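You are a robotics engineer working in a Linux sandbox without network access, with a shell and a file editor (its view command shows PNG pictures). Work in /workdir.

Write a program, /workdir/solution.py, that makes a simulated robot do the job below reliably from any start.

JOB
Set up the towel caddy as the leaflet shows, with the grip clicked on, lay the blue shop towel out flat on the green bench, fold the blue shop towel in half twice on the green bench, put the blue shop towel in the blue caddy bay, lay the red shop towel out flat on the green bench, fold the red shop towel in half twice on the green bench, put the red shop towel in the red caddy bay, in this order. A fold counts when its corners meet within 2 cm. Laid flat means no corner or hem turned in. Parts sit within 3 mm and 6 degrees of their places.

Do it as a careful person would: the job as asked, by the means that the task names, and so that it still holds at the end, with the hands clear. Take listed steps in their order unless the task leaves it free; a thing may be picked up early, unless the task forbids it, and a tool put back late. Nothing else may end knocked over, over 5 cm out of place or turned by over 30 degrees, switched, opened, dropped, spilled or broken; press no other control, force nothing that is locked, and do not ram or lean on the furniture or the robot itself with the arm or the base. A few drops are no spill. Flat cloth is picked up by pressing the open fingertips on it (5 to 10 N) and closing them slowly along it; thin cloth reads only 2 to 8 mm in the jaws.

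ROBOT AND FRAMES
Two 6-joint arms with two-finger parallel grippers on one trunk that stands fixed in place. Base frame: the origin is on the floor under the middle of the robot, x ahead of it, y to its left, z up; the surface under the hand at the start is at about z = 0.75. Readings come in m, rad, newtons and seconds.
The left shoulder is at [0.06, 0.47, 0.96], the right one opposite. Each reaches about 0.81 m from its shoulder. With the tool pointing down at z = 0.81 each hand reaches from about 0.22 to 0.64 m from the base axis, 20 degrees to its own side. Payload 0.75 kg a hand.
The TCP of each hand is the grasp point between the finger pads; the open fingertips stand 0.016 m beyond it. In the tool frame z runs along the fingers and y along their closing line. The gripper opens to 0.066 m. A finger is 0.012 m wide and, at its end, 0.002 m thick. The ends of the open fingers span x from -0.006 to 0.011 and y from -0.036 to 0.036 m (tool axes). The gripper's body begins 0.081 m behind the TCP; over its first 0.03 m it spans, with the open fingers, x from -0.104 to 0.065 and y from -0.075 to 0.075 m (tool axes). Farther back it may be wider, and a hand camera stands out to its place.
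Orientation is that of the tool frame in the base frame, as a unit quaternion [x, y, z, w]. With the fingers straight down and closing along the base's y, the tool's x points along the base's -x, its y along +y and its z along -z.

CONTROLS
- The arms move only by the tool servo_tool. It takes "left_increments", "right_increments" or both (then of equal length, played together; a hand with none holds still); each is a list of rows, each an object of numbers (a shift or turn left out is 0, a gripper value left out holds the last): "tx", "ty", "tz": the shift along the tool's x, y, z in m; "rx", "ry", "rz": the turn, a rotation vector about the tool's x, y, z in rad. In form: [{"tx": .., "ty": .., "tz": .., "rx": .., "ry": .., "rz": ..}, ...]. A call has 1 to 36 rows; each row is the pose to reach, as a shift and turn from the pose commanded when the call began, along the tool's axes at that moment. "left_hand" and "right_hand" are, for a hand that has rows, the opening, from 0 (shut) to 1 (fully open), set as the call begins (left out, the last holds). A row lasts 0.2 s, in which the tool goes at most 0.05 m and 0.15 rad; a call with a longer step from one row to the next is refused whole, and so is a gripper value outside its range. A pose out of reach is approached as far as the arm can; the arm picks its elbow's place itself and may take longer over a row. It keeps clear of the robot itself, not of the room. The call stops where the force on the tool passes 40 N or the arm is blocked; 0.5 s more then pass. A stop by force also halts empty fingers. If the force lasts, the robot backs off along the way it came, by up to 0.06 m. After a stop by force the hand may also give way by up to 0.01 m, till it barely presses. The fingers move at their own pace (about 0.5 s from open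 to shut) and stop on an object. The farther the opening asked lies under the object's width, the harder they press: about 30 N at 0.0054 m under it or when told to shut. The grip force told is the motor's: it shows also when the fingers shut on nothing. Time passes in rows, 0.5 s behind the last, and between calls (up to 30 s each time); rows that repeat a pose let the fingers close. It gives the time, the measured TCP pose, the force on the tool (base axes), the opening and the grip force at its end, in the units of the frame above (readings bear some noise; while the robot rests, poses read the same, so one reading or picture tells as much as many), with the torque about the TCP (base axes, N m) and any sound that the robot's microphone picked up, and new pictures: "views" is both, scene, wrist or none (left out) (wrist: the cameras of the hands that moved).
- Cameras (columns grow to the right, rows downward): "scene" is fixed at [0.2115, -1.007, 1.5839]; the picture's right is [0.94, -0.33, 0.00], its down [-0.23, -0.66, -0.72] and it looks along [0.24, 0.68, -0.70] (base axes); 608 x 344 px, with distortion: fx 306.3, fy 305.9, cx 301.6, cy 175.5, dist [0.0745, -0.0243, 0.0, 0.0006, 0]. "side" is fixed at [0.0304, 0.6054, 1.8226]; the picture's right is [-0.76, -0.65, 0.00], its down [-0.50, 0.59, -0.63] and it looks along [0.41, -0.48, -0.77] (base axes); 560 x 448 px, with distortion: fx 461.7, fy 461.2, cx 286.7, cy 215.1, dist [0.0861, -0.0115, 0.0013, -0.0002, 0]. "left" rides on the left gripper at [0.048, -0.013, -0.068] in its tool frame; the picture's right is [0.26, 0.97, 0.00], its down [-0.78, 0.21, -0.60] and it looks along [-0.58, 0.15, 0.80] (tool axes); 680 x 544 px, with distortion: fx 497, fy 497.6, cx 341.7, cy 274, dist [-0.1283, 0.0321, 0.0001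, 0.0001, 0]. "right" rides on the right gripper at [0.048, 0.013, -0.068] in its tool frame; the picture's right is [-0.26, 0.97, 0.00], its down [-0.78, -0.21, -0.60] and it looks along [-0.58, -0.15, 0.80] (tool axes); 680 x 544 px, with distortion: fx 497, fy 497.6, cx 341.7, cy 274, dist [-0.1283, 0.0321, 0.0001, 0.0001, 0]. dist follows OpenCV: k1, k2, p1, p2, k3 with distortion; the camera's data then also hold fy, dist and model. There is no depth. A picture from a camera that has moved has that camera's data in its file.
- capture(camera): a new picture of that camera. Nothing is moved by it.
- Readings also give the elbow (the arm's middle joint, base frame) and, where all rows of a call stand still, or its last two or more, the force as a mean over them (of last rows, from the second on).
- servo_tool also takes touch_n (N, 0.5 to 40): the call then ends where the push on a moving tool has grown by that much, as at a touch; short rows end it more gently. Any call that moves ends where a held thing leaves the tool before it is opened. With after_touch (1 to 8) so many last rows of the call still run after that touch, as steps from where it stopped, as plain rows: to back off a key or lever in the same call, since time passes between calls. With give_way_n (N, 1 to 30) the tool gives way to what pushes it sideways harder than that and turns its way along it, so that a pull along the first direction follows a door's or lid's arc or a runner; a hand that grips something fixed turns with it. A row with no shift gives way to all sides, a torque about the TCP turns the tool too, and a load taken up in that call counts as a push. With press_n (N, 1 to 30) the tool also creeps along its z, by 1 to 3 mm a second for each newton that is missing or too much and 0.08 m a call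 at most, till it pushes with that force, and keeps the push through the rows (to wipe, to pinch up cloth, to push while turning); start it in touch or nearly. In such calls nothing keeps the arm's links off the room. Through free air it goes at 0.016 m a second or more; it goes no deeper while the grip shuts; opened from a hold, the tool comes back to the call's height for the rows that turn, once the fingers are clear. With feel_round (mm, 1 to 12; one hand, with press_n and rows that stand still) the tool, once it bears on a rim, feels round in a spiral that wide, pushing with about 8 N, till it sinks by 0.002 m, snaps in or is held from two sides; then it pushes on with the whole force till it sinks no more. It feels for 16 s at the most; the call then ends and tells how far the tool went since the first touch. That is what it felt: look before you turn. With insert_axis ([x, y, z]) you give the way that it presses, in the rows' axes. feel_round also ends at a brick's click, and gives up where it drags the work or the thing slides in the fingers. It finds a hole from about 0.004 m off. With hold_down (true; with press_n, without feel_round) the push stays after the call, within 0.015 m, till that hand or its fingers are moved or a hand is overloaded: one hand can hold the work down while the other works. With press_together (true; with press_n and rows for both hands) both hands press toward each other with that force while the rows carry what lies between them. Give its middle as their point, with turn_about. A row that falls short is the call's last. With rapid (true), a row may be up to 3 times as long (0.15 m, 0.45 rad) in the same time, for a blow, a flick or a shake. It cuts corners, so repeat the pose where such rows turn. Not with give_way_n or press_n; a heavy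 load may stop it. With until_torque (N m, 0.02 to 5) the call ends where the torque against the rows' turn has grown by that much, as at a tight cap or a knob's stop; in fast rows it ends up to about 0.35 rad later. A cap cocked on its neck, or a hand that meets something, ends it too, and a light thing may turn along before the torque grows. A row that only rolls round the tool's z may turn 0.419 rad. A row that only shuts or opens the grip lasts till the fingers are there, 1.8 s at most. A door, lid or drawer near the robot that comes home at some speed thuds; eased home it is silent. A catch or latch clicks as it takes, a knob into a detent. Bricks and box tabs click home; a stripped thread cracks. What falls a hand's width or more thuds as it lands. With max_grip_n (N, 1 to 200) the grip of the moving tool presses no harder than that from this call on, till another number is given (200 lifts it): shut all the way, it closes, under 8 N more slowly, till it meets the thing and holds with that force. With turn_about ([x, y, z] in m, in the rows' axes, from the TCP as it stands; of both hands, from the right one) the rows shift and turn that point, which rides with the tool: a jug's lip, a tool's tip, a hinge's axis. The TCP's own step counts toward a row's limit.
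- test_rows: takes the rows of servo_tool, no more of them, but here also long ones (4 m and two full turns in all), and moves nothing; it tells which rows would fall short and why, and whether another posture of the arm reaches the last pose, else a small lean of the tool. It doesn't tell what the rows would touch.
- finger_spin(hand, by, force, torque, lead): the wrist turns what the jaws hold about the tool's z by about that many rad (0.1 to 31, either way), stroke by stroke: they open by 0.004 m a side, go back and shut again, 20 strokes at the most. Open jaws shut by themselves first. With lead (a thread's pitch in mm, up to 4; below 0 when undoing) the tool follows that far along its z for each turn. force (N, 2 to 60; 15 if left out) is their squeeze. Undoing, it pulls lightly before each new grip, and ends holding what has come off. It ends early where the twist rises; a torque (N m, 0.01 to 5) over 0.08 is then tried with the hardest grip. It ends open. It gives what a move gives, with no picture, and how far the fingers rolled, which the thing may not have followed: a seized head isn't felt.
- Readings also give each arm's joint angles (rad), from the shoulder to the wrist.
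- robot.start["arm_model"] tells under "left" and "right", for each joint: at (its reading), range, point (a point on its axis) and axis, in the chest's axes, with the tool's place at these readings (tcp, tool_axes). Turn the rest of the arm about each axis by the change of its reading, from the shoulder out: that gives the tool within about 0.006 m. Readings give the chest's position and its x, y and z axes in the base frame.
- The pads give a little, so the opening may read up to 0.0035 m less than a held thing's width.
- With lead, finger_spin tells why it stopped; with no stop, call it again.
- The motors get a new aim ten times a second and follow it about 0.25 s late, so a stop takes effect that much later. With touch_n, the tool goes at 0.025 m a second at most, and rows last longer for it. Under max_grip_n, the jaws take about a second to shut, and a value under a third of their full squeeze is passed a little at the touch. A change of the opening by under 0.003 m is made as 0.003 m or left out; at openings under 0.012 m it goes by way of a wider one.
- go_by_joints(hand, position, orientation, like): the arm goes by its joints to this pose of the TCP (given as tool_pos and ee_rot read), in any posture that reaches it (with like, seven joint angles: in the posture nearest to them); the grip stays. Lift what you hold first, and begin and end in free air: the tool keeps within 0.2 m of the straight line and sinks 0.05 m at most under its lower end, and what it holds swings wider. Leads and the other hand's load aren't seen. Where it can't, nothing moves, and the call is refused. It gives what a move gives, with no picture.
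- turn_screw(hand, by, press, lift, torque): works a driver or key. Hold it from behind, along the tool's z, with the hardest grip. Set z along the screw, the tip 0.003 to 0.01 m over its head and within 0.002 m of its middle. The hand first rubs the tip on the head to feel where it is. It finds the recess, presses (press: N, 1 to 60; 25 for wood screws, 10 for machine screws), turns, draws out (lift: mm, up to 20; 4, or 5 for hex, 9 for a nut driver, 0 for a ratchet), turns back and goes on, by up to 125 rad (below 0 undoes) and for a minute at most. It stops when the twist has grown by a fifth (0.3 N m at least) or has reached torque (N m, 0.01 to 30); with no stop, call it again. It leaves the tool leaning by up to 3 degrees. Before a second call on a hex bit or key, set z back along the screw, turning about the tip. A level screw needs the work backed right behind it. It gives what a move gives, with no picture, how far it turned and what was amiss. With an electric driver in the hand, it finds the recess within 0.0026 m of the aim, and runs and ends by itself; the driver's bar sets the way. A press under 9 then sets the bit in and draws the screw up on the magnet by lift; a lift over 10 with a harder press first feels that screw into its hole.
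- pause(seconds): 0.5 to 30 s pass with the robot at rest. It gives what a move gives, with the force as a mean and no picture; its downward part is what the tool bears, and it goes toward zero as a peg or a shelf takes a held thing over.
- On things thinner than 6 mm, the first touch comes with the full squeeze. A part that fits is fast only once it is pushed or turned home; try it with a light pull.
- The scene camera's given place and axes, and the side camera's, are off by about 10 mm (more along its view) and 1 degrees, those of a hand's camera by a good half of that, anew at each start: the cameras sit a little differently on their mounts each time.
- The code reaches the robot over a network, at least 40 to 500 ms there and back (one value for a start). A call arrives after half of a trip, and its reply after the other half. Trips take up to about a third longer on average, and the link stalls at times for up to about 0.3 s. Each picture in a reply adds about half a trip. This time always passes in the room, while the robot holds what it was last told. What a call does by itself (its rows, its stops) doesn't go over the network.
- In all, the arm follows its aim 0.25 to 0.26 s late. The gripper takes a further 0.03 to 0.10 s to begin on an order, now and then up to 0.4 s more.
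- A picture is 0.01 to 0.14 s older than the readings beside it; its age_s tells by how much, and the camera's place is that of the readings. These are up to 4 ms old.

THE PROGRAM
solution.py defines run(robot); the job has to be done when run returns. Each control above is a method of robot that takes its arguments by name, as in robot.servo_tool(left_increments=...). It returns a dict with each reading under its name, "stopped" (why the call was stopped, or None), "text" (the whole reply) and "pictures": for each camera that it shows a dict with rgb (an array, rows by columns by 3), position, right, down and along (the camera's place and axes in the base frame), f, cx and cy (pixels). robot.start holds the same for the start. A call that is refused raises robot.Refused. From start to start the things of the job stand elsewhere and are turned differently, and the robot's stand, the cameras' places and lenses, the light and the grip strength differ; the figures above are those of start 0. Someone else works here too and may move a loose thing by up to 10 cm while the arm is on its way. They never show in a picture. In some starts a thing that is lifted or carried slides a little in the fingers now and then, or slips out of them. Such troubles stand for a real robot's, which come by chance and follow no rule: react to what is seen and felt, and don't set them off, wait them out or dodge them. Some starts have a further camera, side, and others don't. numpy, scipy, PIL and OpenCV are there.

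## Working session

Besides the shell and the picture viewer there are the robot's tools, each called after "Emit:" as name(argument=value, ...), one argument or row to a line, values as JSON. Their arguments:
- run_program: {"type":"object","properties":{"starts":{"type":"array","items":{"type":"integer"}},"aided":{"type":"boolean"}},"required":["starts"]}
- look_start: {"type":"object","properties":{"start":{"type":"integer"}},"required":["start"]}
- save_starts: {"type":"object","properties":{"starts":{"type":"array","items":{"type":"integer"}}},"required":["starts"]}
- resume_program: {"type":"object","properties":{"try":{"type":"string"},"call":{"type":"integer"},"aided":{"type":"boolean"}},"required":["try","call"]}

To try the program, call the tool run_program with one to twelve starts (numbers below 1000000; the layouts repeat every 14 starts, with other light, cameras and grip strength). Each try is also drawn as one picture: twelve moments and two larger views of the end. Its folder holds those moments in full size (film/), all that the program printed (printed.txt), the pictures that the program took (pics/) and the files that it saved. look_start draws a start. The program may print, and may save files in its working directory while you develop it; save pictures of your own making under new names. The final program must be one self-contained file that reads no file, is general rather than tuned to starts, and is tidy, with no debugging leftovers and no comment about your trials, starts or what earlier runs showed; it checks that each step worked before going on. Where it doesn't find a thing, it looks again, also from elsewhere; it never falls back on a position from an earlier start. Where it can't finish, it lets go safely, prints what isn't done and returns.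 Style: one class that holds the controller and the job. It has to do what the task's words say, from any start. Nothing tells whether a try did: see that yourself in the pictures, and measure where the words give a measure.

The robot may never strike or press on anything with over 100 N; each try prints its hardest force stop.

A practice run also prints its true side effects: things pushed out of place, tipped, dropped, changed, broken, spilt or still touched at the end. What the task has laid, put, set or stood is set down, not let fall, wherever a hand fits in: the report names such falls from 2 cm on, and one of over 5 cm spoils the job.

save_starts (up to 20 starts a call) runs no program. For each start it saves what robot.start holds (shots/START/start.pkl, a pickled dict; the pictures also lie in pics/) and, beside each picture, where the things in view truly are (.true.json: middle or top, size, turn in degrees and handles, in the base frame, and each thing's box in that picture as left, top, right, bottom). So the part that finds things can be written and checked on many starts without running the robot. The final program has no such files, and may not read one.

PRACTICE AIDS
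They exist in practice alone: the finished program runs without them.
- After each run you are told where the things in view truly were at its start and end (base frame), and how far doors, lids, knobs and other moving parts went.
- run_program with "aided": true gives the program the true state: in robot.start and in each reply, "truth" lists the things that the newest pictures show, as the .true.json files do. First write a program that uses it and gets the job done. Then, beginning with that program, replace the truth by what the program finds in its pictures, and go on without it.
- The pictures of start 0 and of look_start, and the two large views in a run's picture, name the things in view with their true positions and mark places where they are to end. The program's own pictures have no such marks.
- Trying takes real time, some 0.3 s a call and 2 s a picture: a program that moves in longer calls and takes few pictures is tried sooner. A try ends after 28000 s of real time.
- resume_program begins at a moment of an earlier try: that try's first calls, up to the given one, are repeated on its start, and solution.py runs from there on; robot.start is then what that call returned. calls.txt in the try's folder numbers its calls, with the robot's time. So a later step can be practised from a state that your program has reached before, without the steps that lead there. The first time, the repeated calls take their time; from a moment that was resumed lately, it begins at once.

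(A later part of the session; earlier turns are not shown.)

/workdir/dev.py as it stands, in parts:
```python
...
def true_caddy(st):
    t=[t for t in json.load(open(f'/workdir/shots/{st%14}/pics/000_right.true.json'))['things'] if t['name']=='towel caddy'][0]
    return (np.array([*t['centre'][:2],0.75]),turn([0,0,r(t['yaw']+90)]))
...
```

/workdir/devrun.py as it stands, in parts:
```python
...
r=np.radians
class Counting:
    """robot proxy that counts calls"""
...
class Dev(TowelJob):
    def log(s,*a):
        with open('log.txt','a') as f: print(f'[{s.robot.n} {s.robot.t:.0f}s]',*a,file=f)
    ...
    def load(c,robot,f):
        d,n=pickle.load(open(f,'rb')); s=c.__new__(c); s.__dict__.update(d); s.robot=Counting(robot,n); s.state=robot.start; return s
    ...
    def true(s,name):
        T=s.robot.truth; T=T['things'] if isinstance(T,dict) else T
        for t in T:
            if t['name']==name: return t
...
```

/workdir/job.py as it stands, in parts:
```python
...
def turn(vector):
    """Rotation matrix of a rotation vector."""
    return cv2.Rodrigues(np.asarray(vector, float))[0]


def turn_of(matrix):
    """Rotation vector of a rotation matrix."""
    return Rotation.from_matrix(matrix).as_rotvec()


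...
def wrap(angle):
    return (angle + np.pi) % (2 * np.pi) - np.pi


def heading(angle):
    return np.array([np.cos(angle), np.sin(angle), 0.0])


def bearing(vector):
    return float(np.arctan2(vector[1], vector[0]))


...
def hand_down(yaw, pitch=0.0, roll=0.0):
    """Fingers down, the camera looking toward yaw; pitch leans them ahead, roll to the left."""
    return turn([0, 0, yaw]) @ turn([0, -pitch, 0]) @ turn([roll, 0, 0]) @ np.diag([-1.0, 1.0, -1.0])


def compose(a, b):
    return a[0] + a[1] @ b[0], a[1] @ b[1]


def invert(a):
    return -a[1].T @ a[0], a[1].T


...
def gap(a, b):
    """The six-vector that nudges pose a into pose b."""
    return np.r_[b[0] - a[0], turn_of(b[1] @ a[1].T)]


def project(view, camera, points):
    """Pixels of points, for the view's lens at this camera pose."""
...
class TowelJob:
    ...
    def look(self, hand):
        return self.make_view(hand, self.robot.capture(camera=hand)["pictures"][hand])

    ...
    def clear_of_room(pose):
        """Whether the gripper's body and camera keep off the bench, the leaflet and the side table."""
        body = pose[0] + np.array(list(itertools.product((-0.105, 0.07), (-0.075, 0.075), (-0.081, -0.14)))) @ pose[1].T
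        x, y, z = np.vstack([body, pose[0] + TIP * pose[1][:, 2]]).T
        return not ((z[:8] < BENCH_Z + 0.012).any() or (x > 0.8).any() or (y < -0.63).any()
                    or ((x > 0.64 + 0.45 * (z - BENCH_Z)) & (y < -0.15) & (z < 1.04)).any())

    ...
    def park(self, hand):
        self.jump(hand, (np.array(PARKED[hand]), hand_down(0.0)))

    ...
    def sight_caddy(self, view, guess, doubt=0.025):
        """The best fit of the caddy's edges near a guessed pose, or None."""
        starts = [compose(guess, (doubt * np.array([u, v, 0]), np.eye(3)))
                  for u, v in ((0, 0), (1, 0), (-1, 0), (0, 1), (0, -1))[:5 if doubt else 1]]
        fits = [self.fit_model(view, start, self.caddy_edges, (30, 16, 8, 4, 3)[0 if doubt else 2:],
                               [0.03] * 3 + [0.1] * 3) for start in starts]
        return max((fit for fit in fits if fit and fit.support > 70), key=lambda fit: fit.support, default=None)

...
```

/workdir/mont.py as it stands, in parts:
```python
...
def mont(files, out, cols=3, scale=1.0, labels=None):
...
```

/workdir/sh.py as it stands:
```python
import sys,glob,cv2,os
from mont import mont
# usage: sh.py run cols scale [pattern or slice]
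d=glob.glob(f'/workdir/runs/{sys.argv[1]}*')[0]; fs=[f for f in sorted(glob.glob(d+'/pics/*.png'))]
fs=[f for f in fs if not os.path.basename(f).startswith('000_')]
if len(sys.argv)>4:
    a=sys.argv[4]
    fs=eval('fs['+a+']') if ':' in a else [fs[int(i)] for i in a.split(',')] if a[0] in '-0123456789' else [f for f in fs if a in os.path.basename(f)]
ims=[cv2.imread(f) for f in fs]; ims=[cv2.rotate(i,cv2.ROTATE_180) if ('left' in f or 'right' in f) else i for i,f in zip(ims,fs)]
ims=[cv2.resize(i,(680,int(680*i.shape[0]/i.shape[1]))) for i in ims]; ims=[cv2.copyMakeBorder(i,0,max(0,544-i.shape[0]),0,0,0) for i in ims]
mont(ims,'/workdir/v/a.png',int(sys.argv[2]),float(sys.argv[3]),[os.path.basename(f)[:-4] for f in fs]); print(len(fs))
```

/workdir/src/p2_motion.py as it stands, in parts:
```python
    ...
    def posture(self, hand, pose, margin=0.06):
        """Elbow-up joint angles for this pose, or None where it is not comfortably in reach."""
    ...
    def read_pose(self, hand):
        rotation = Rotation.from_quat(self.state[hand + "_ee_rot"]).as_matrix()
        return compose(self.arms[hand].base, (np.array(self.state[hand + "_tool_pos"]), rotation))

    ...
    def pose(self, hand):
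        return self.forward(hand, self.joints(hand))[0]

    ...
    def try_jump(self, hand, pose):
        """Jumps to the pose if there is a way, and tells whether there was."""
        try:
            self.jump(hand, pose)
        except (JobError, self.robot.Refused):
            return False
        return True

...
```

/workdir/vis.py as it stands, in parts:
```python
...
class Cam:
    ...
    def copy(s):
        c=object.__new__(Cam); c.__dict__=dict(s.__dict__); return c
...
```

View /workdir/start0/pics/000_side.png

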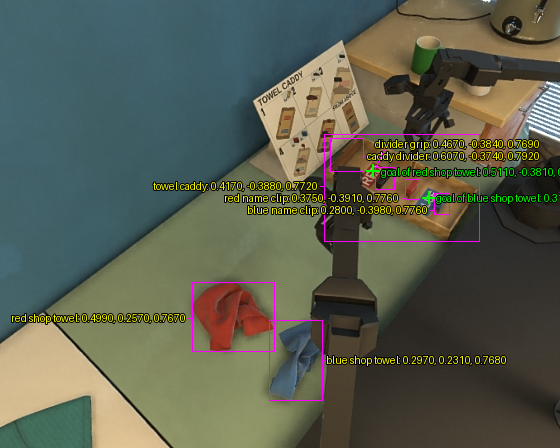

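View /workdir/start0/pics/000_right.png

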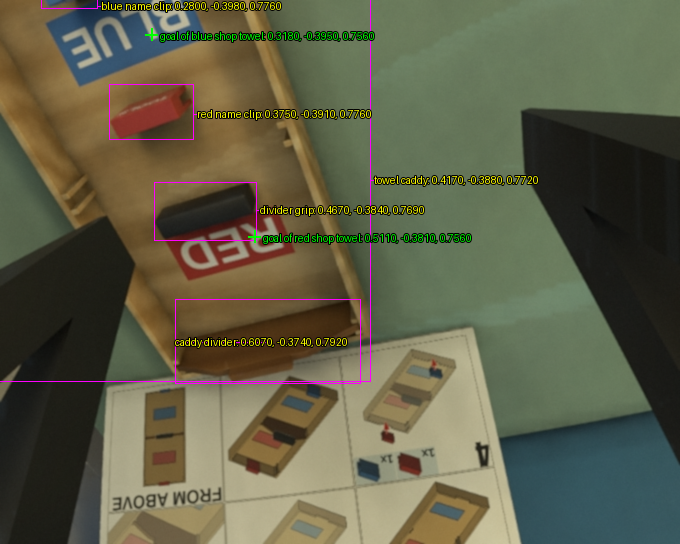

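```bash
cd /workdir; cat mont.py; python3 -c "
import json
d=json.load(open('shots/0/pics/000_side.true.json'))
for t in d['things']: print(t)
print({k:v for k,v in d.items() if k!='things'})
"; ls runs; ls runs/008_start0/pics runs/005_start0/pics
```

```text
import sys, cv2, numpy as np
def mont(files, out, cols=3, scale=1.0, labels=None):
    ims=[cv2.imread(f) if isinstance(f,str) else f for f in files]
    ims=[cv2.resize(i,None,fx=scale,fy=scale,interpolation=cv2.INTER_AREA if scale<1 else cv2.INTER_CUBIC) for i in ims]
    h=max(i.shape[0] for i in ims); w=max(i.shape[1] for i in ims)
    rows=(len(ims)+cols-1)//cols
    M=np.zeros((rows*h,cols*w,3),np.uint8)
    for k,i in enumerate(ims):
        r,c=divmod(k,cols); M[r*h:r*h+i.shape[0],c*w:c*w+i.shape[1]]=i
        lab=labels[k] if labels else (files[k][-28:] if isinstance(files[k],str) else str(k))
        cv2.putText(M,lab,(c*w+3,r*h+14),cv2.FONT_HERSHEY_SIMPLEX,0.45,(0,255,255),1)
    cv2.imwrite(out,M)
if __name__=='__main__':
    mont(sys.argv[4:],sys.argv[1],int(sys.argv[2]),float(sys.argv[3]))
{'name': 'towel caddy', 'centre': [0.417, -0.388, 0.772], 'size': [0.202, 0.412, 0.045], 'yaw': -86.0, 'tilt': 0, 'foot_top_z': [0.75, 0.795], 'box': [324, 134, 479, 241]}
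{'name': 'caddy divider', 'centre': [0.607, -0.374, 0.792], 'size': [0.188, 0.008, 0.072], 'yaw': -86.0, 'tilt': 0, 'foot_top_z': [0.756, 0.828], 'box': [330, 138, 363, 171]}
{'name': 'blue name clip', 'centre': [0.28, -0.398, 0.776], 'size': [0.05, 0.015, 0.04], 'yaw': -86.0, 'tilt': 0, 'foot_top_z': [0.756, 0.796], 'box': [434, 193, 449, 214]}
{'name': 'red name clip', 'centre': [0.375, -0.391, 0.776], 'size': [0.05, 0.015, 0.04], 'yaw': -86.0, 'tilt': 0, 'foot_top_z': [0.756, 0.796], 'box': [405, 179, 419, 199]}
{'name': 'divider grip', 'centre': [0.467, -0.384, 0.769], 'size': [0.084, 0.02, 0.026], 'yaw': -86.0, 'tilt': 0, 'foot_top_z': [0.756, 0.782], 'box': [375, 167, 394, 189]}
{'name': 'blue shop towel', 'centre': [0.297, 0.231, 0.768], 'corners': [[0.311, 0.111, 0.751], [0.3, 0.345, 0.757], [0.255, 0.323, 0.759], [0.245, 0.111, 0.751]], 'top_z': 0.808, 'own_corners': [[0.32, 0.31, 0.751], [0.263, 0.245, 0.751], [0.245, 0.111, 0.751], [0.38, 0.222, 0.751]], 'lies_open': 0.24, 'box': [269, 320, 322, 400]}
{'name': 'green bench', 'top': [0.52, -0.05, 0.75], 'size': [1.18, 0.68], 'yaw': -90.0}
{'name': 'blue caddy bay', 'top': [0.318, -0.395, 0.756], 'size': [0.178, 0.178], 'yaw': -86.0}
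{'name': 'red shop towel', 'centre': [0.499, 0.257, 0.767], 'corners': [[0.546, 0.196, 0.77], [0.596, 0.307, 0.756], [0.478, 0.359, 0.751], [0.396, 0.22, 0.752]], 'top_z': 0.797, 'own_corners': [[0.396, 0.22, 0.752], [0.456, 0.223, 0.751], [0.594, 0.3, 0.751], [0.478, 0.359, 0.751]], 'lies_open': 0.28, 'box': [192, 282, 274, 351]}
{'name': 'red caddy bay', 'top': [0.511, -0.381, 0.756], 'size': [0.178, 0.178], 'yaw': -86.0}
{'time_s': 0.0}
002_start0
003_start0
004_start0
004_start1
004_start2
005_start0
005_start3
005_start7
006_start0
006_start3
006_start7
007_start0
007_start5
007_start9
008_start0
008_start5
008_start9
009_start0
010_start0
011_start0
012_start0
013_start0
014_start0
015_start0
016_start0
017_start0
018_start0
019_start0
runs/005_start0/pics:
000_left.json
000_left.png
000_right.json
000_right.png
000_scene.json
000_scene.png
000_side.json
000_side.png
006_right.json
006_right.png
010_right.json
010_right.png
014_right.json
014_right.png
018_right.json
018_right.png
022_right.json
022_right.png
026_right.json
026_right.png
030_right.json
030_right.png
034_right.json
034_right.png
038_right.json
038_right.png
042_right.json
042_right.png
046_right.json
046_right.png
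050_right.json
050_right.png
054_right.json
054_right.png
058_right.json
058_right.png
062_right.json
062_right.png
066_right.json
066_right.png
070_right.json
070_right.png
074_right.json
074_right.png
078_right.json
078_right.png
082_right.json
082_right.png
086_right.json
086_right.png
089_right.json
089_right.png
093_right.json
093_right.png
097_right.json
097_right.png
100_right.json
100_right.png
104_right.json
104_right.png
107_right.json
107_right.png
111_right.json
111_right.png
114_right.json
114_right.png
118_right.json
118_right.png
121_right.json
121_right.png
125_right.json
125_right.png
128_right.json
128_right.png
132_right.json
132_right.png
135_right.json
135_right.png
139_right.json
139_right.png
142_right.json
142_right.png
146_right.json
146_right.png
149_right.json
149_right.png
153_right.json
153_right.png

runs/008_start0/pics:
000_left.json
000_left.png
000_right.json
000_right.png
000_scene.json
000_scene.png
000_side.json
000_side.png
003_right.json
003_right.png
006_right.json
006_right.png
008_right.json
008_right.png
011_right.json
011_right.png
013_right.json
013_right.png
016_right.json
016_right.png
018_right.json
018_right.png
021_right.json
021_right.png
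023_right.json
023_right.png
027_left.json
027_left.png
030_left.json
030_left.png
032_left.json
032_left.png
035_left.json
035_left.png
037_left.json
037_left.png
040_left.json
040_left.png
044_right.json
044_right.png
046_right.json
046_right.png
049_right.json
049_right.png
051_right.json
051_right.png
054_right.json
054_right.png
056_right.json
056_right.png
059_right.json
059_right.png
061_right.json
061_right.png
064_right.json
064_right.png
068_left.json
068_left.png
070_left.json
070_left.png
073_left.json
073_left.png
075_left.json
075_left.png
078_left.json
078_left.png
080_left.json
080_left.png
084_right.json
084_right.png
087_right.json
087_right.png
089_right.json
089_right.png
091_right.json
091_right.png
094_right.json
094_right.png
096_right.json
096_right.png
098_right.json
098_right.png
101_right.json
101_right.png
103_right.json
103_right.png
107_left.json
107_left.png
109_left.json
109_left.png
111_left.json
111_left.png
114_left.json
114_left.png
116_left.json
116_left.png
118_left.json
118_left.png
```

```bash
cd /workdir; python3 sh.py 005_start0 7 0.33
```

```text
40
```

View /workdir/v/a.png

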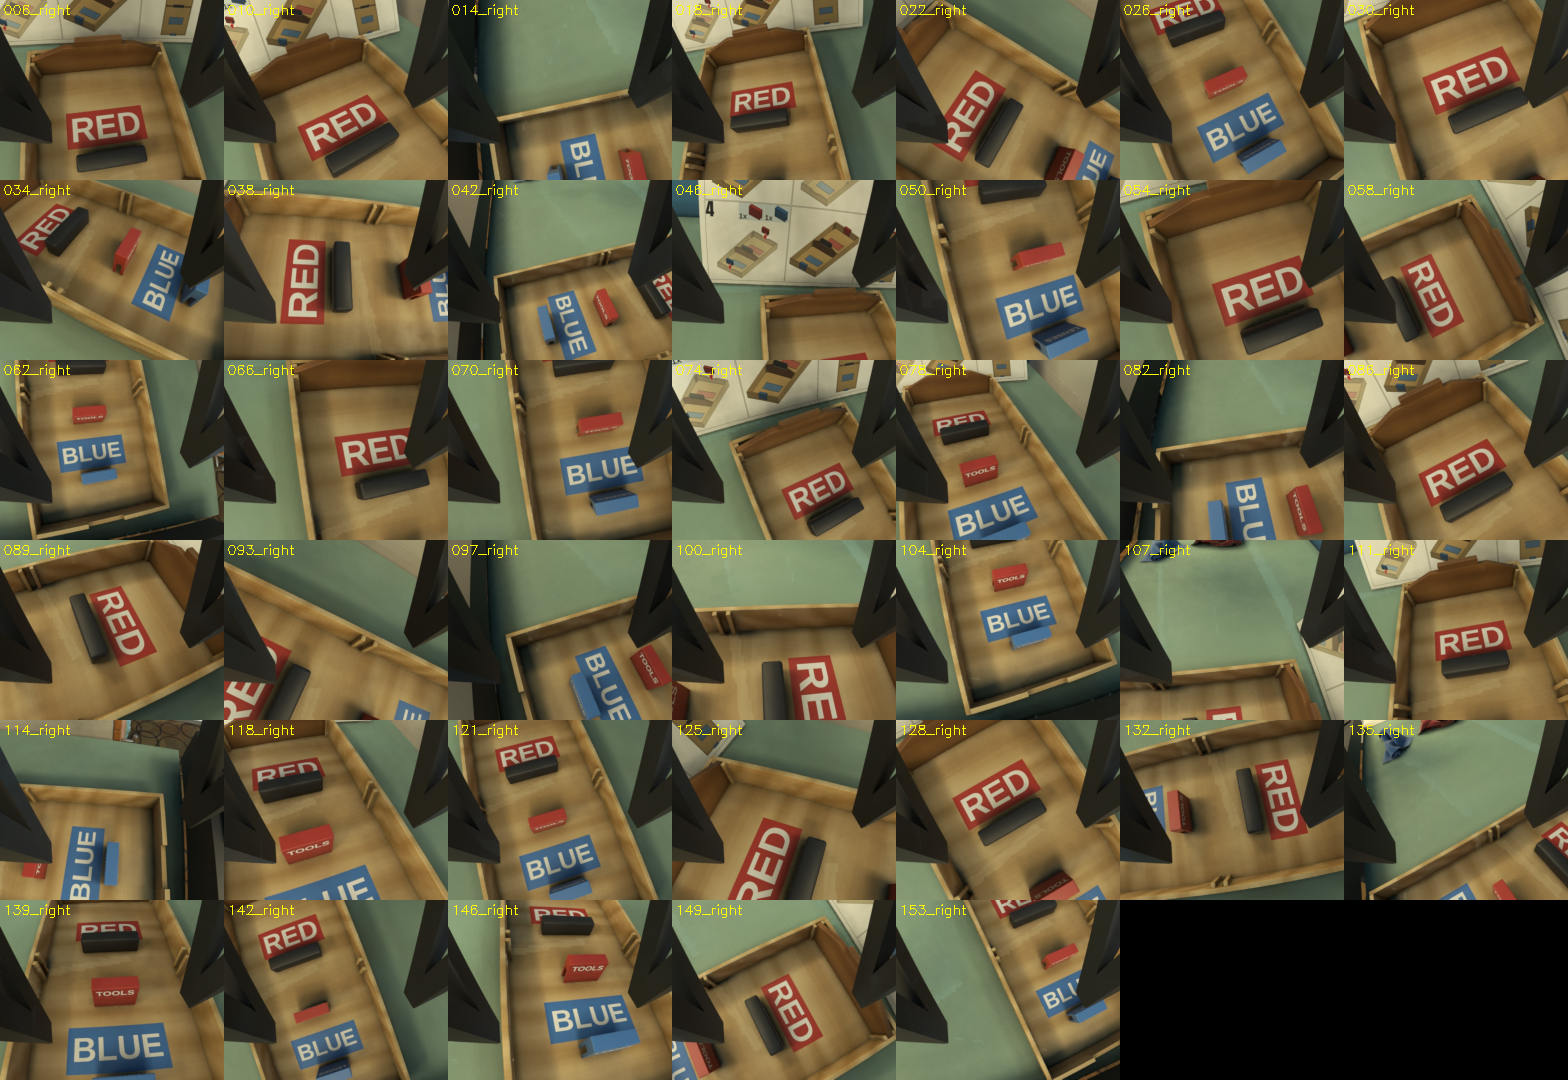

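```bash
cd /workdir; cat >> devrun.py <<'EOF'
def aim(s,hand,target,d,az,tilt,spin0=None):
    """tool pose whose camera looks at target from distance d, looking toward bearing az, tilt from vertical"""
    arm=s.arms[hand]; best=None
    for spin in sorted(np.arange(-3.1,3.15,.15),key=lambda a:abs(wrap(a-(spin0 or 0)))):
        R=turn(-tilt*heading(az+np.pi/2))@turn([0,0,az+spin+np.pi/2])@np.diag([1.,-1,-1])
        P=compose((target-d*R[:,2],R),invert(arm.mount)); q=s.posture(hand,P,.1)
        body=P[0]+np.array(list(itertools.product((-.105,.07),(-.075,.075),(-.081,-.14))))@P[1].T
        tips=P[0]+np.array([[0,.036,.016],[0,-.036,.016]])@P[1].T
        if q is not None and s.clear_of_room(P) and body[:,2].min()>.835 and tips[:,2].min()>.80 and P[0][0]>.2: return P
def strip(v):
    import copy; w=copy.copy(v); w.rgb=np.clip(v.rgb,0,255).astype(np.uint8); w.masks={'seen':v.masks['seen']>0}; w.a=w.b=w.light=None; return w
EOF
cat > solution.py <<'EOF'
import sys; sys.path.insert(0,'/workdir')
from devrun import *
@guarded
def run(robot):
    s=Dev.load(robot,'/workdir/runs/009_start0/cal.pkl'); h='right'; yaw=bearing(s.caddy[1][:,0]); V={}
    for name,t,d,az,tilt in [('slotL',(0,.095,.03),.15,90,45),('slotLtop',(0,.093,.04),.14,0,3),('slotR',(0,-.095,.03),.15,-90,40),('slotRtop',(0,-.093,.04),.14,0,3),
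        ('div',(.19,0,.05),.19,0,50),('divtop',(.19,0,.06),.17,0,20),('divside',(.19,0,.06),.17,80,40),('parkL',(.19,.09,.045),.14,20,20),
        ('near',(-.2,0,.04),.17,180,45),('neartop',(-.2,0,.04),.15,180,12),('red',(-.042,-.025,.025),.16,90,55),('red2',(-.042,0,.025),.16,0,55),('red3',(-.042,0,.025),.16,180,45),
        ('grip',(.05,-.042,.02),.16,90,55),('grip2',(.05,0,.02),.17,0,55),('blue',(-.138,-.025,.025),.16,90,55),('blue2',(-.138,0,.025),.16,180,50),('far',(.2,0,.045),.2,180,5)]:
        P=aim(s,h,compose(s.caddy,(np.array(t),np.eye(3)))[0],d,yaw+r(az),r(tilt))
        if P is None: s.log('no',name); continue
        s.try_jump(h,(s.pose(h)[0]*[1,1,0]+[0,0,.93],s.pose(h)[1])) if s.pose(h)[0][2]<.9 else 0
        if s.try_jump(h,(P[0]+[0,0,.05],P[1])) and s.try_jump(h,P):
            v=s.look(h); f=s.sight_caddy(v,s.caddy,0); V[name]=(strip(v),f and f.camera,compose(invert(s.caddy),v.camera)); s.log(name,f and f.support)
    for k,(t,d) in enumerate([((.73,-.38,.9),.25)]):
        P=aim(s,h,np.array(t),d,0,r(62)); s.log('leaf',P is not None)
        if P: s.try_jump(h,(P[0]+[-.05,0,.05],P[1])); s.try_jump(h,P); s.look(h)
    pickle.dump(V,open('views.pkl','wb'))
EOF
python3 dry.py; cat /tmp/dry/log.txt
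```

```text
dry done 102
[42 4s] slotL None
[46 10s] slotLtop None
[50 16s] slotR None
[54 22s] slotRtop None
[58 28s] div None
[62 34s] divside None
[66 40s] parkL None
[69 44s] near None
[73 50s] neartop None
[77 56s] red None
[81 62s] red2 None
[85 68s] red3 None
[89 74s] grip None
[93 80s] grip2 None
[97 86s] blue None
[101 92s] blue2 None
[105 98s] far None
[105 98s] leaf True
```

Emit:
resume_program(
  try="009_start0",
  call=39,
  aided=true,
)

```text
start 0: the program ran to its end; ended at 176 s after 67 calls; force stops 0; side effects: none; picture: runs/020_start0/film.png
truly, at the start (base frame, m): towel caddy middle [0.417, -0.388, 0.772], turned -86.0 degrees; caddy divider middle [0.607, -0.374, 0.792], turned -86.0 degrees; blue name clip middle [0.28, -0.398, 0.776], turned -86.0 degrees; red name clip middle [0.375, -0.391, 0.776], turned -86.0 degrees; divider grip middle [0.467, -0.384, 0.769], turned -86.0 degrees; blue shop towel middle [0.297, 0.231, 0.768], its own corners [[0.32, 0.31, 0.751], [0.263, 0.245, 0.751], [0.245, 0.111, 0.751], [0.38, 0.222, 0.751]], 24% lying open; green bench top [0.52, -0.05, 0.75], turned -90.0 degrees; blue caddy bay top [0.318, -0.395, 0.756], turned -86.0 degrees; red shop towel middle [0.499, 0.257, 0.767], its own corners [[0.396, 0.22, 0.752], [0.456, 0.223, 0.751], [0.594, 0.3, 0.751], [0.478, 0.359, 0.751]], 28% lying open; red caddy bay top [0.511, -0.381, 0.756], turned -86.0 degrees
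truly, at the end (base frame, m): towel caddy middle [0.417, -0.388, 0.772], turned -86.0 degrees; caddy divider middle [0.607, -0.374, 0.792], turned -86.0 degrees; blue name clip middle [0.28, -0.398, 0.776], turned -86.0 degrees; red name clip middle [0.375, -0.391, 0.776], turned -86.0 degrees; divider grip middle [0.467, -0.384, 0.769], turned -86.0 degrees; blue shop towel middle [0.297, 0.231, 0.768], its own corners [[0.32, 0.31, 0.751], [0.263, 0.245, 0.751], [0.245, 0.111, 0.751], [0.38, 0.222, 0.751]], 24% lying open; green bench top [0.52, -0.05, 0.75], turned -90.0 degrees; blue caddy bay top [0.318, -0.395, 0.756], turned -86.0 degrees; red shop towel middle [0.499, 0.257, 0.767], its own corners [[0.396, 0.22, 0.752], [0.456, 0.223, 0.751], [0.594, 0.3, 0.751], [0.478, 0.359, 0.751]], 28% lying open; red caddy bay top [0.511, -0.381, 0.756], turned -86.0 degrees; towel caddy leaflet middle [0.759, -0.38, 0.883], turned -90.0 degrees; mug middle [0.57, -0.75, 0.972], turned -160.0 degrees; mug middle [0.39, -0.77, 0.972], turned -120.0 degrees
```

```bash
cd /workdir; cat runs/020_start0/log.txt; python3 sh.py 020 5 0.47
```

```text
[42 77s] slotL None
[46 82s] slotLtop None
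[50 87s] slotR None
[54 93s] slotRtop None
[58 98s] div None
[62 103s] divside 110
[66 108s] parkL None
[69 113s] near None
[75 124s] red None
[79 130s] red2 102
[83 137s] red3 None
[87 145s] grip 137
[91 151s] grip2 None
[95 157s] blue 117
[99 165s] blue2 None
[103 170s] far 137
[103 170s] leaf True
17
```

View /workdir/v/a.png

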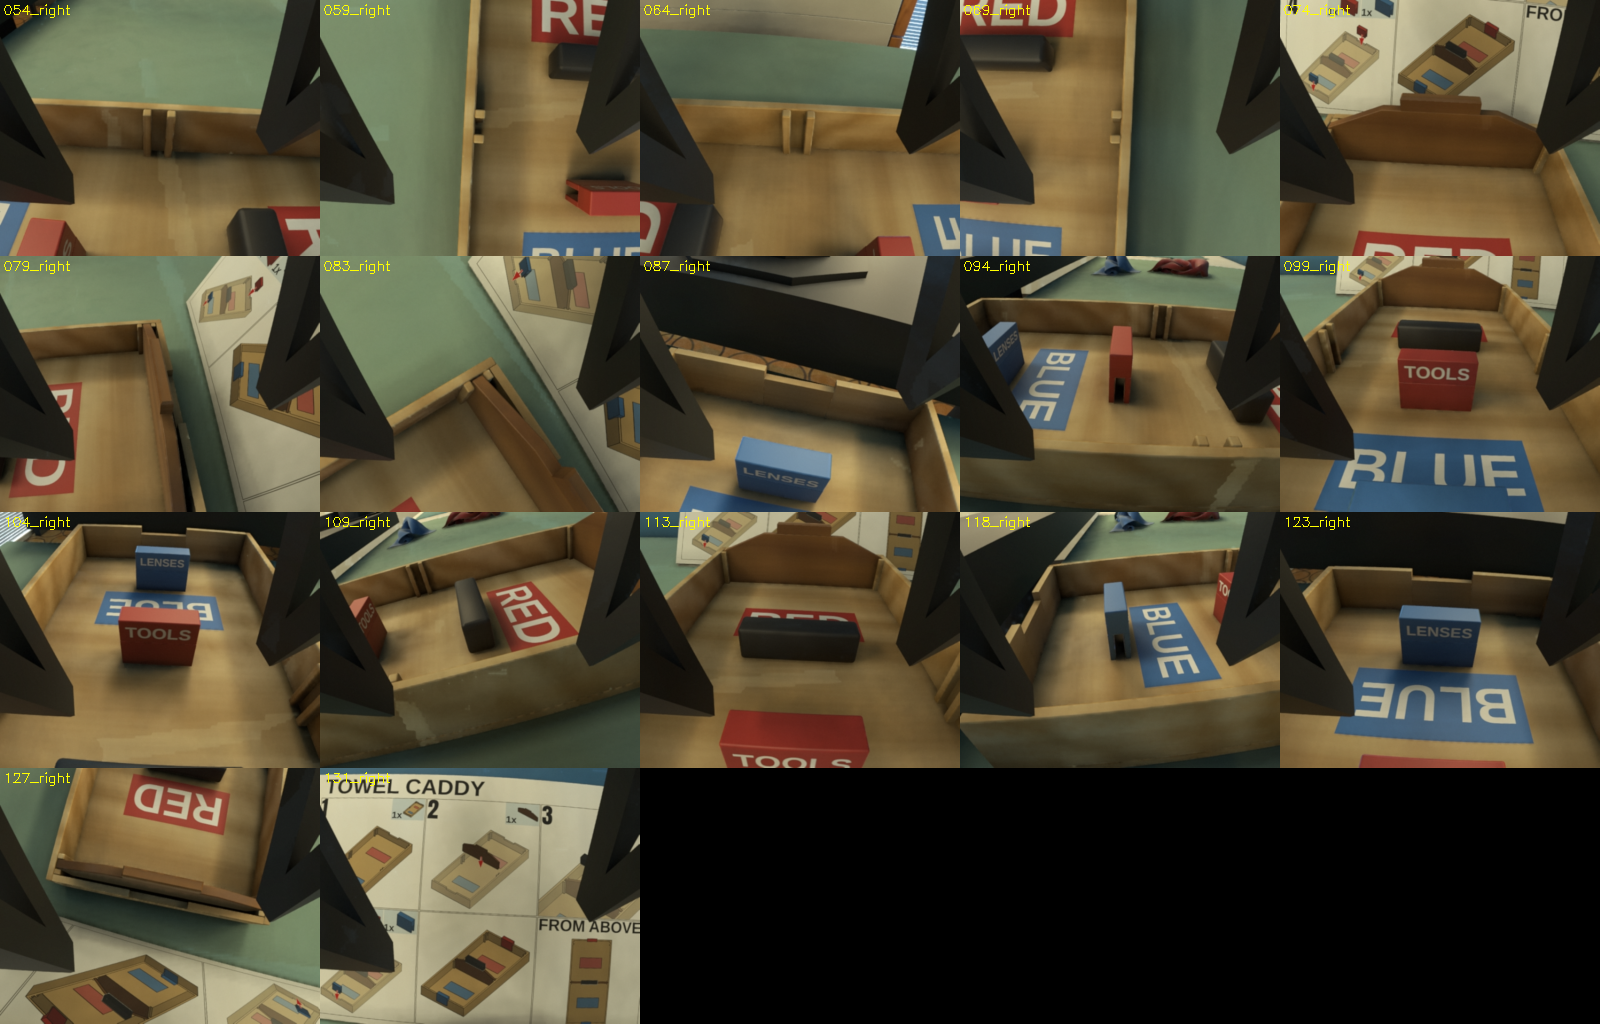

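```bash
cd /workdir; cat >> dev.py <<'EOF'
def plane(v,cam,origin,ax,ay,xr,yr,sc=6,lab='',gamma=.7,tick=10):
    """rectified image of the plane origin+x*ax+y*ay (mm ranges), cam in same frame"""
    xs=np.arange(xr[0],xr[1],1/sc); ys=np.arange(yr[1],yr[0],-1/sc); X,Y=np.meshgrid(xs,ys)
    P=np.array(origin)/1000+(X[...,None]*np.array(ax)+Y[...,None]*np.array(ay))/1000
    px=project(v,cam,P).reshape(*X.shape,2).astype(np.float32)
    im=cv2.remap(v.rgb.astype(np.float32),px[...,0],px[...,1],cv2.INTER_CUBIC); im=np.ascontiguousarray(np.clip(255*(np.maximum(im,0)/200)**gamma,0,255).astype(np.uint8)[:,:,::-1])
    for x in range(int(np.ceil(xr[0]/tick))*tick,int(xr[1]),tick):
        for y in range(int(np.ceil(yr[0]/tick))*tick,int(yr[1]),tick):
            cv2.drawMarker(im,(int((x-xr[0])*sc),int((yr[1]-y)*sc)),(255,255,0),cv2.MARKER_CROSS,5)
        cv2.putText(im,str(x),(int((x-xr[0])*sc)-8,im.shape[0]-3),0,.35,(255,255,255))
    for y in range(int(np.ceil(yr[0]/tick))*tick,int(yr[1]),tick): cv2.putText(im,str(y),(1,int((yr[1]-y)*sc)+4),0,.35,(255,255,255))
    return im
EOF
cat > t1.py <<'EOF'
from dev import *
V=pickle.load(open('runs/020_start0/views.pkl','rb'))
U,W,Z=np.eye(3); I=[];L=[]
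def add(n,*a,**k):
    v,f,c=V[n]; I.append(plane(v,c,*a,**k)); L.append(n)
add('slotLtop',(0,0,45),U,W,(-25,25),(70,115),sc=8)
add('slotRtop',(0,0,45),U,W,(-25,25),(-115,-70),sc=8)
add('slotL',(0,89,0),U,Z,(-25,25),(0,55),sc=8)
add('slotR',(0,-89,0),U,Z,(-25,25),(0,55),sc=8)
add('near',(-200,0,0),W,Z,(-40,40),(0,55),sc=5)
add('red',(0,-25,0),U,Z,(-65,-20),(0,55),sc=8)
add('blue',(0,-25,0),U,Z,(-160,-115),(0,55),sc=8)
add('grip',(0,-42,0),U,Z,(25,75),(0,45),sc=8)
mont(I,'v/a.png',4,1,L)
I=[];L=[]
add('div',(186,0,0),W,Z,(-110,110),(0,85),sc=5)
add('far',(0,0,45),W,U,(-110,110),(165,225),sc=5)
add('far',(0,0,78),W,U,(-110,110),(165,225),sc=5)
mont(I,'v/b.png',1,1,L)
for n,(v,f,c) in V.items():
    if f: print(n,gap(c,f)*1000)
EOF
python3 t1.py
```

```text
divside [-0.1 -0.6 -0.3  1.7  0.4 -0.9]
red2 [-0.3  0.1 -0.2  1.2  0.9 -0.7]
grip [-0.1 -1.7 -0.9  9.   2.1  1.4]
blue [ -2.5  -0.5  -0.1  -1.  -12.   -3.1]
far [ 0.9 -1.3  0.4  4.1  0.6 -0. ]
```

View /workdir/v/a.png

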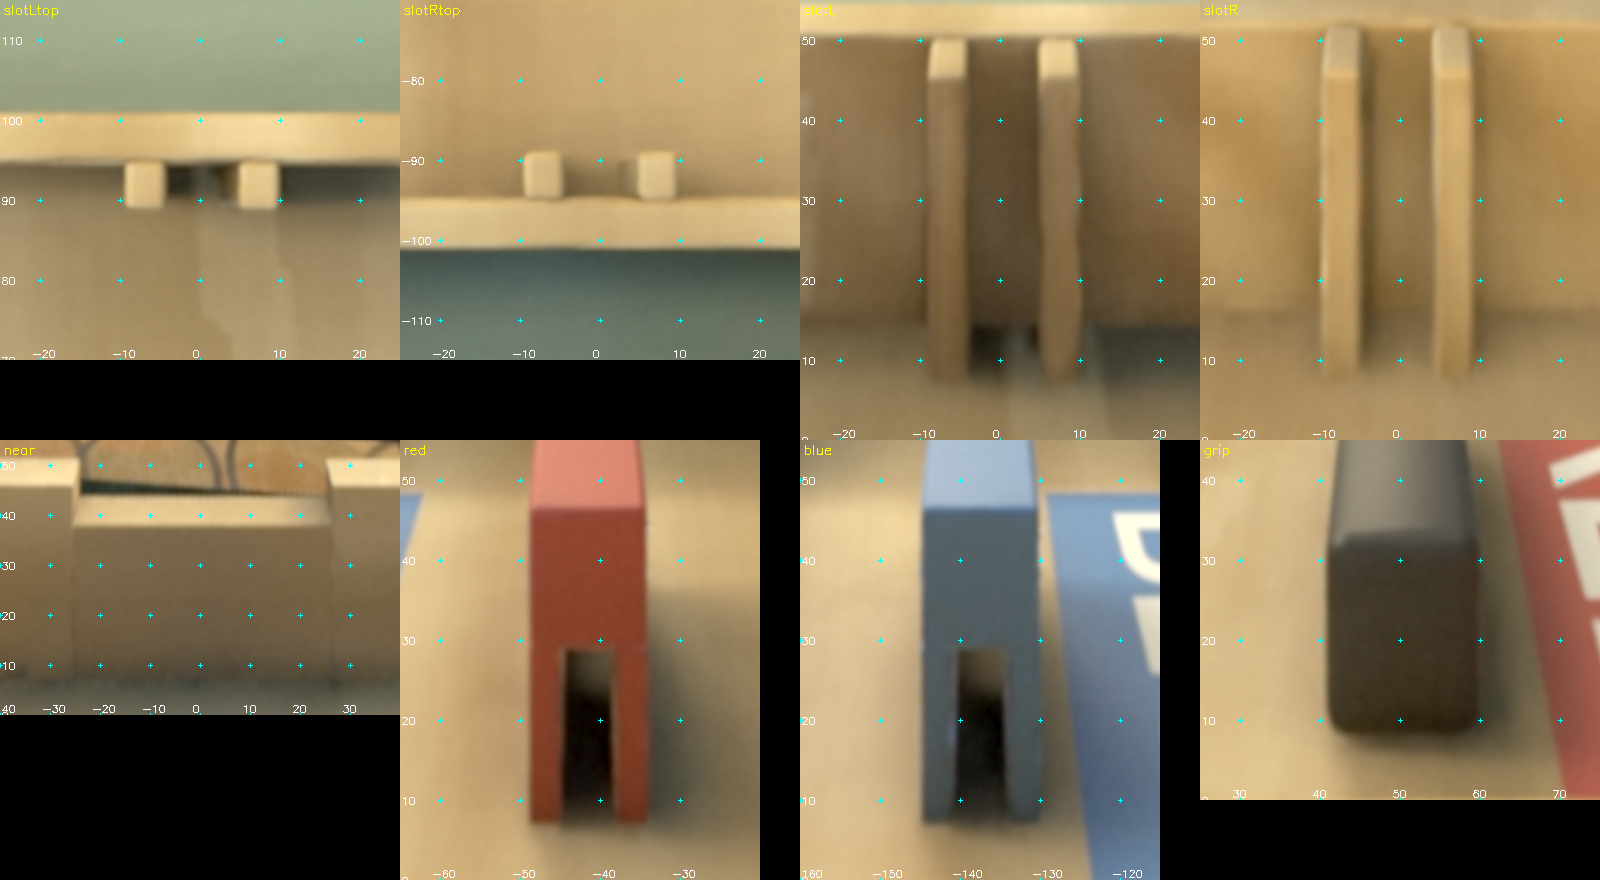

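View /workdir/v/b.png

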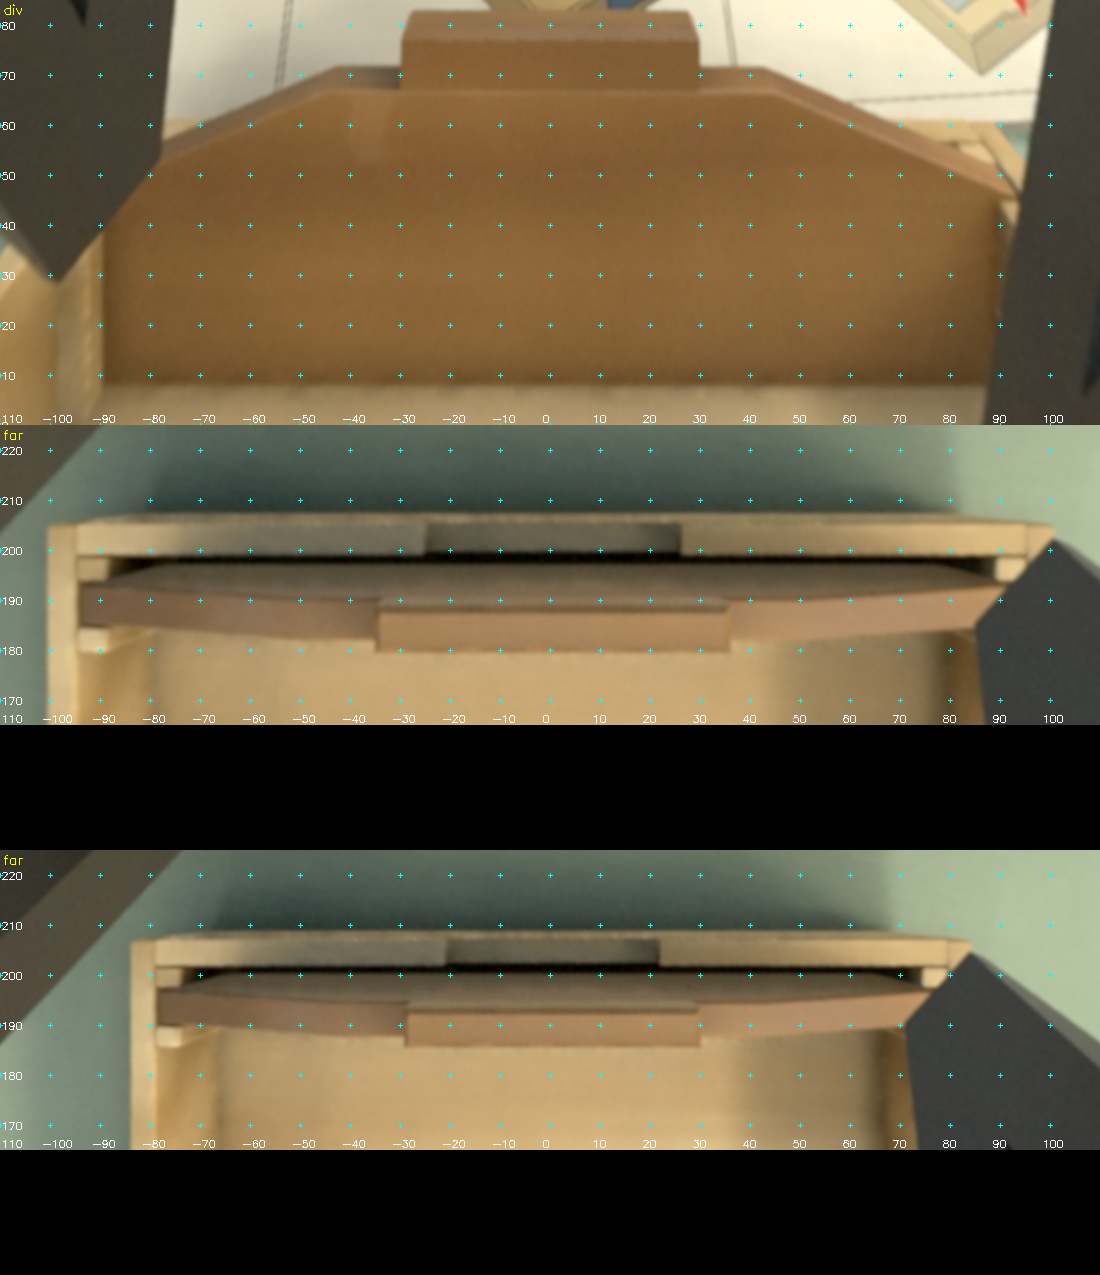

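```bash
cd /workdir
cat > t1.py <<'EOF'
from dev import *
np.set_printoptions(precision=3)
for st in range(14):
    c=true_caddy(st); T={t['name']:t for t in json.load(open(f'shots/{st}/pics/000_side.true.json' if os.path.exists(f'shots/{st}/pics/000_side.true.json') else f'shots/{st}/pics/000_scene.true.json'))['things']}
    print(st,c[0][:2],round(np.degrees(bearing(c[1][:,0]))),'near',(c[0]-c[1][:,0]*.203)[:2],'far',(c[0]+c[1][:,0]*.203)[:2],[ (np.round((np.array(T[n]['centre'])-c[0])@c[1]*1000)[:2].tolist(),T[n]['yaw']+90-round(np.degrees(bearing(c[1][:,0])))) for n in ('blue name clip','red name clip','divider grip') if n in T])
EOF
python3 t1.py; grep -l test_rows runs/*/solution.py runs/*/*.txt 2>/dev/null | head; ls runs/020_start0
```

```text
0 [ 0.417 -0.388] 4 near [ 0.214 -0.402] far [ 0.62  -0.374] [([-137.0, -0.0], 0.0), ([-42.0, -0.0], 0.0), ([50.0, 1.0], 0.0)]
1 [ 0.417 -0.382] 8 near [ 0.216 -0.41 ] far [ 0.618 -0.354] [([-138.0, 0.0], 0.0), ([-42.0, -0.0], 0.0), ([49.0, 0.0], 0.0)]
2 [ 0.427 -0.388] -6 near [ 0.225 -0.367] far [ 0.629 -0.409] [([-138.0, -0.0], 0.0), ([-42.0, -0.0], 0.0), ([50.0, 0.0], 0.0)]
3 [ 0.408 -0.375] -1 near [ 0.205 -0.371] far [ 0.611 -0.379] [([-138.0, -0.0], 0.0), ([-42.0, 0.0], 0.0), ([50.0, 1.0], 0.0)]
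4 [ 0.429 -0.403] -4 near [ 0.226 -0.389] far [ 0.632 -0.417] [([-138.0, 0.0], 0.0), ([-42.0, 0.0], 0.0), ([50.0, -1.0], 0.0)]
5 [ 0.402 -0.376] -4 near [ 0.199 -0.362] far [ 0.605 -0.39 ] [([-138.0, -2.0], 0.0), ([-42.0, -1.0], 0.0), ([50.0, -1.0], 0.0)]
6 [ 0.406 -0.4  ] 1 near [ 0.203 -0.404] far [ 0.609 -0.396] [([-138.0, 1.0], 0.0), ([-42.0, 1.0], 0.0), ([50.0, 0.0], 0.0)]
7 [ 0.423 -0.407] -10 near [ 0.223 -0.372] far [ 0.623 -0.442] [([-138.0, -1.0], 0.0), ([-43.0, -0.0], 0.0), ([50.0, -0.0], 0.0)]
8 [ 0.422 -0.39 ] -5 near [ 0.22  -0.372] far [ 0.624 -0.408] [([-138.0, 1.0], 0.0), ([-42.0, 0.0], 0.0), ([50.0, 0.0], 0.0)]
9 [ 0.417 -0.402] -10 near [ 0.217 -0.367] far [ 0.617 -0.437] [([-138.0, 0.0], 0.0), ([-43.0, -0.0], 0.0), ([50.0, -0.0], 0.0)]
10 [ 0.415 -0.405] -13 near [ 0.217 -0.359] far [ 0.613 -0.451] [([-139.0, 1.0], 0.0), ([-42.0, 1.0], 0.0), ([49.0, -1.0], 0.0)]
11 [ 0.396 -0.402] 3 near [ 0.193 -0.413] far [ 0.599 -0.391] [([-138.0, 1.0], 0.0), ([-42.0, 0.0], 0.0), ([50.0, -1.0], 0.0)]
12 [ 0.406 -0.404] -5 near [ 0.204 -0.386] far [ 0.608 -0.422] [([-138.0, -1.0], 0.0), ([-42.0, -1.0], 0.0), ([50.0, 0.0], 0.0)]
13 [ 0.405 -0.379] -7 near [ 0.204 -0.354] far [ 0.606 -0.404] [([-138.0, -1.0], 0.0), ([-41.0, -0.0], 0.0), ([50.0, 0.0], 0.0)]
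runs/017_start0/solution.py
runs/017_start0/calls.txt
calls.txt
film
film.png
log.txt
pics
printed.txt
solution.py
views.pkl
```

```bash
cd /workdir; cat runs/017_start0/solution.py | head -30; head -c 900 runs/017_start0/log.txt
```

```text
import sys; sys.path.insert(0,'/workdir')
from devrun import *
import re
@guarded
def run(robot):
    s=Dev(Counting(robot)); s.park('left'); s.park('right'); first=True
    for h,y in (('left',.12),('left',.3),('right',-.39)):
      for z in (.77,.85,1.0):
        out=[]
        for yaw,pitch,lean in ((0,0,0),(-90,0,0),(90,0,0),(-90,20,20),(0,30,0),(0,-20,0),(-90,0,-20),(150,0,0)):
            R=turn([0,-r(lean),0])@hand_down(r(yaw),r(pitch)); c=s.read_pose(h)
            poses=[(np.array([.36,y,1.0]),R)]+[(np.array([x,y,z]),R) for x in np.r_[.34,np.arange(.30,.0,-.01)]]
            rows=[dict(zip(("tx","ty","tz","rx","ry","rz"),map(float,(*p,*turn_of(q))))) for p,q in (compose(invert(c),P) for P in poses)]
            t=robot.test_rows(**{h+'_increments':rows})['text']
            if first: s.log(t); first=False
            m=re.search(r'row[s]? (\d+)',t); k=int(m.group(1)) if m else 0
            out.append(f"{poses[k-1][0][0]:.2f}{'b' if 'body' in t else '?'}")
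        s.log(h,y,z,out)
[2 4s] left hand would fall short: row 14, 15, 16, 17, 18, 19, 20, 21, 22, 23, 24, 25, 26, 27, 28, 29, 30, 31, 32 (row 14: the arm would meet the robot's body; short by 0.013 m and 0.0 rad; no clear posture reaches the last pose from here)
[2 4s] left 0.12 0.77 ['0.19b', '0.23b', '0.23b', '0.27b', '0.26b', '0.18b', '0.21b', '0.36?']
[2 4s] left 0.12 0.85 ['0.08b', '0.09b', '0.09b', '0.20b', '0.15b', '0.08b', '0.14b', '0.36?']
[2 4s] left 0.12 1.0 ['0.01?', '0.01?', '0.08?', '0.01?', '0.01?', '0.01?', '0.01?', '0.36?']
[2 4s] left 0.3 0.77 ['0.19b', '0.23b', '0.23b', '0.34?', '0.26b', '0.18b', '0.21b', '0.36?']
[2 4s] left 0.3 0.85 ['0.15b', '0.17b', '0.17b', '0.20b', '0.17b', '0.14b', '0.14b', '0.36?']
[2 4s] left 0.3 1.0 ['0.01?', '0.01?', '0.07?', '0.01?', '0.01?', '0.01?', '0.01?', '0.36?']
[2 4s] right -0.39 0.77 ['0.19b', '0.23b', '0.23b', '0.34?', '0.26b', '0.18b', '0.21b', '0.22b'
```

```bash
cd /workdir; cat > solution.py <<'EOF'
import sys; sys.path.insert(0,'/workdir')
from devrun import *
import re
@guarded
def run(robot):
    s=Dev(Counting(robot)); s.park('left'); s.park('right'); h='right'
    for y in (-.355,-.415):
      for z in (.79,.805,.83,.87):
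        out=[]
        for yaw,pitch,lean in ((0,0,0),(90,0,0),(-90,0,0),(90,20,0),(90,-20,0),(-90,20,0),(-90,-20,0),(90,0,-8),(-90,0,-8),(90,0,-15),(0,-15,0),(0,-30,0),(100,0,0),(80,0,0)):
            R=turn([0,-r(lean),0])@hand_down(r(yaw),r(pitch)); c=s.read_pose(h)
            poses=[(np.array([.36,y,1.0]),R)]+[(np.array([x,y,z]),R) for x in np.r_[.32,np.arange(.26,.13,-.005)]]
            rows=[dict(zip(("tx","ty","tz","rx","ry","rz"),map(float,(*p,*turn_of(q))))) for p,q in (compose(invert(c),P) for P in poses)]
            t=robot.test_rows(**{h+'_increments':rows})['text']
            m=re.search(r'row[s]? (\d+)',t); k=int(m.group(1)) if m else 0
            out.append(f"{poses[k-1][0][0]:.3f}{'b' if 'body' in t else '?'}")
        s.log(y,z,' '.join(out))
EOF
```

```text
(no output)
```

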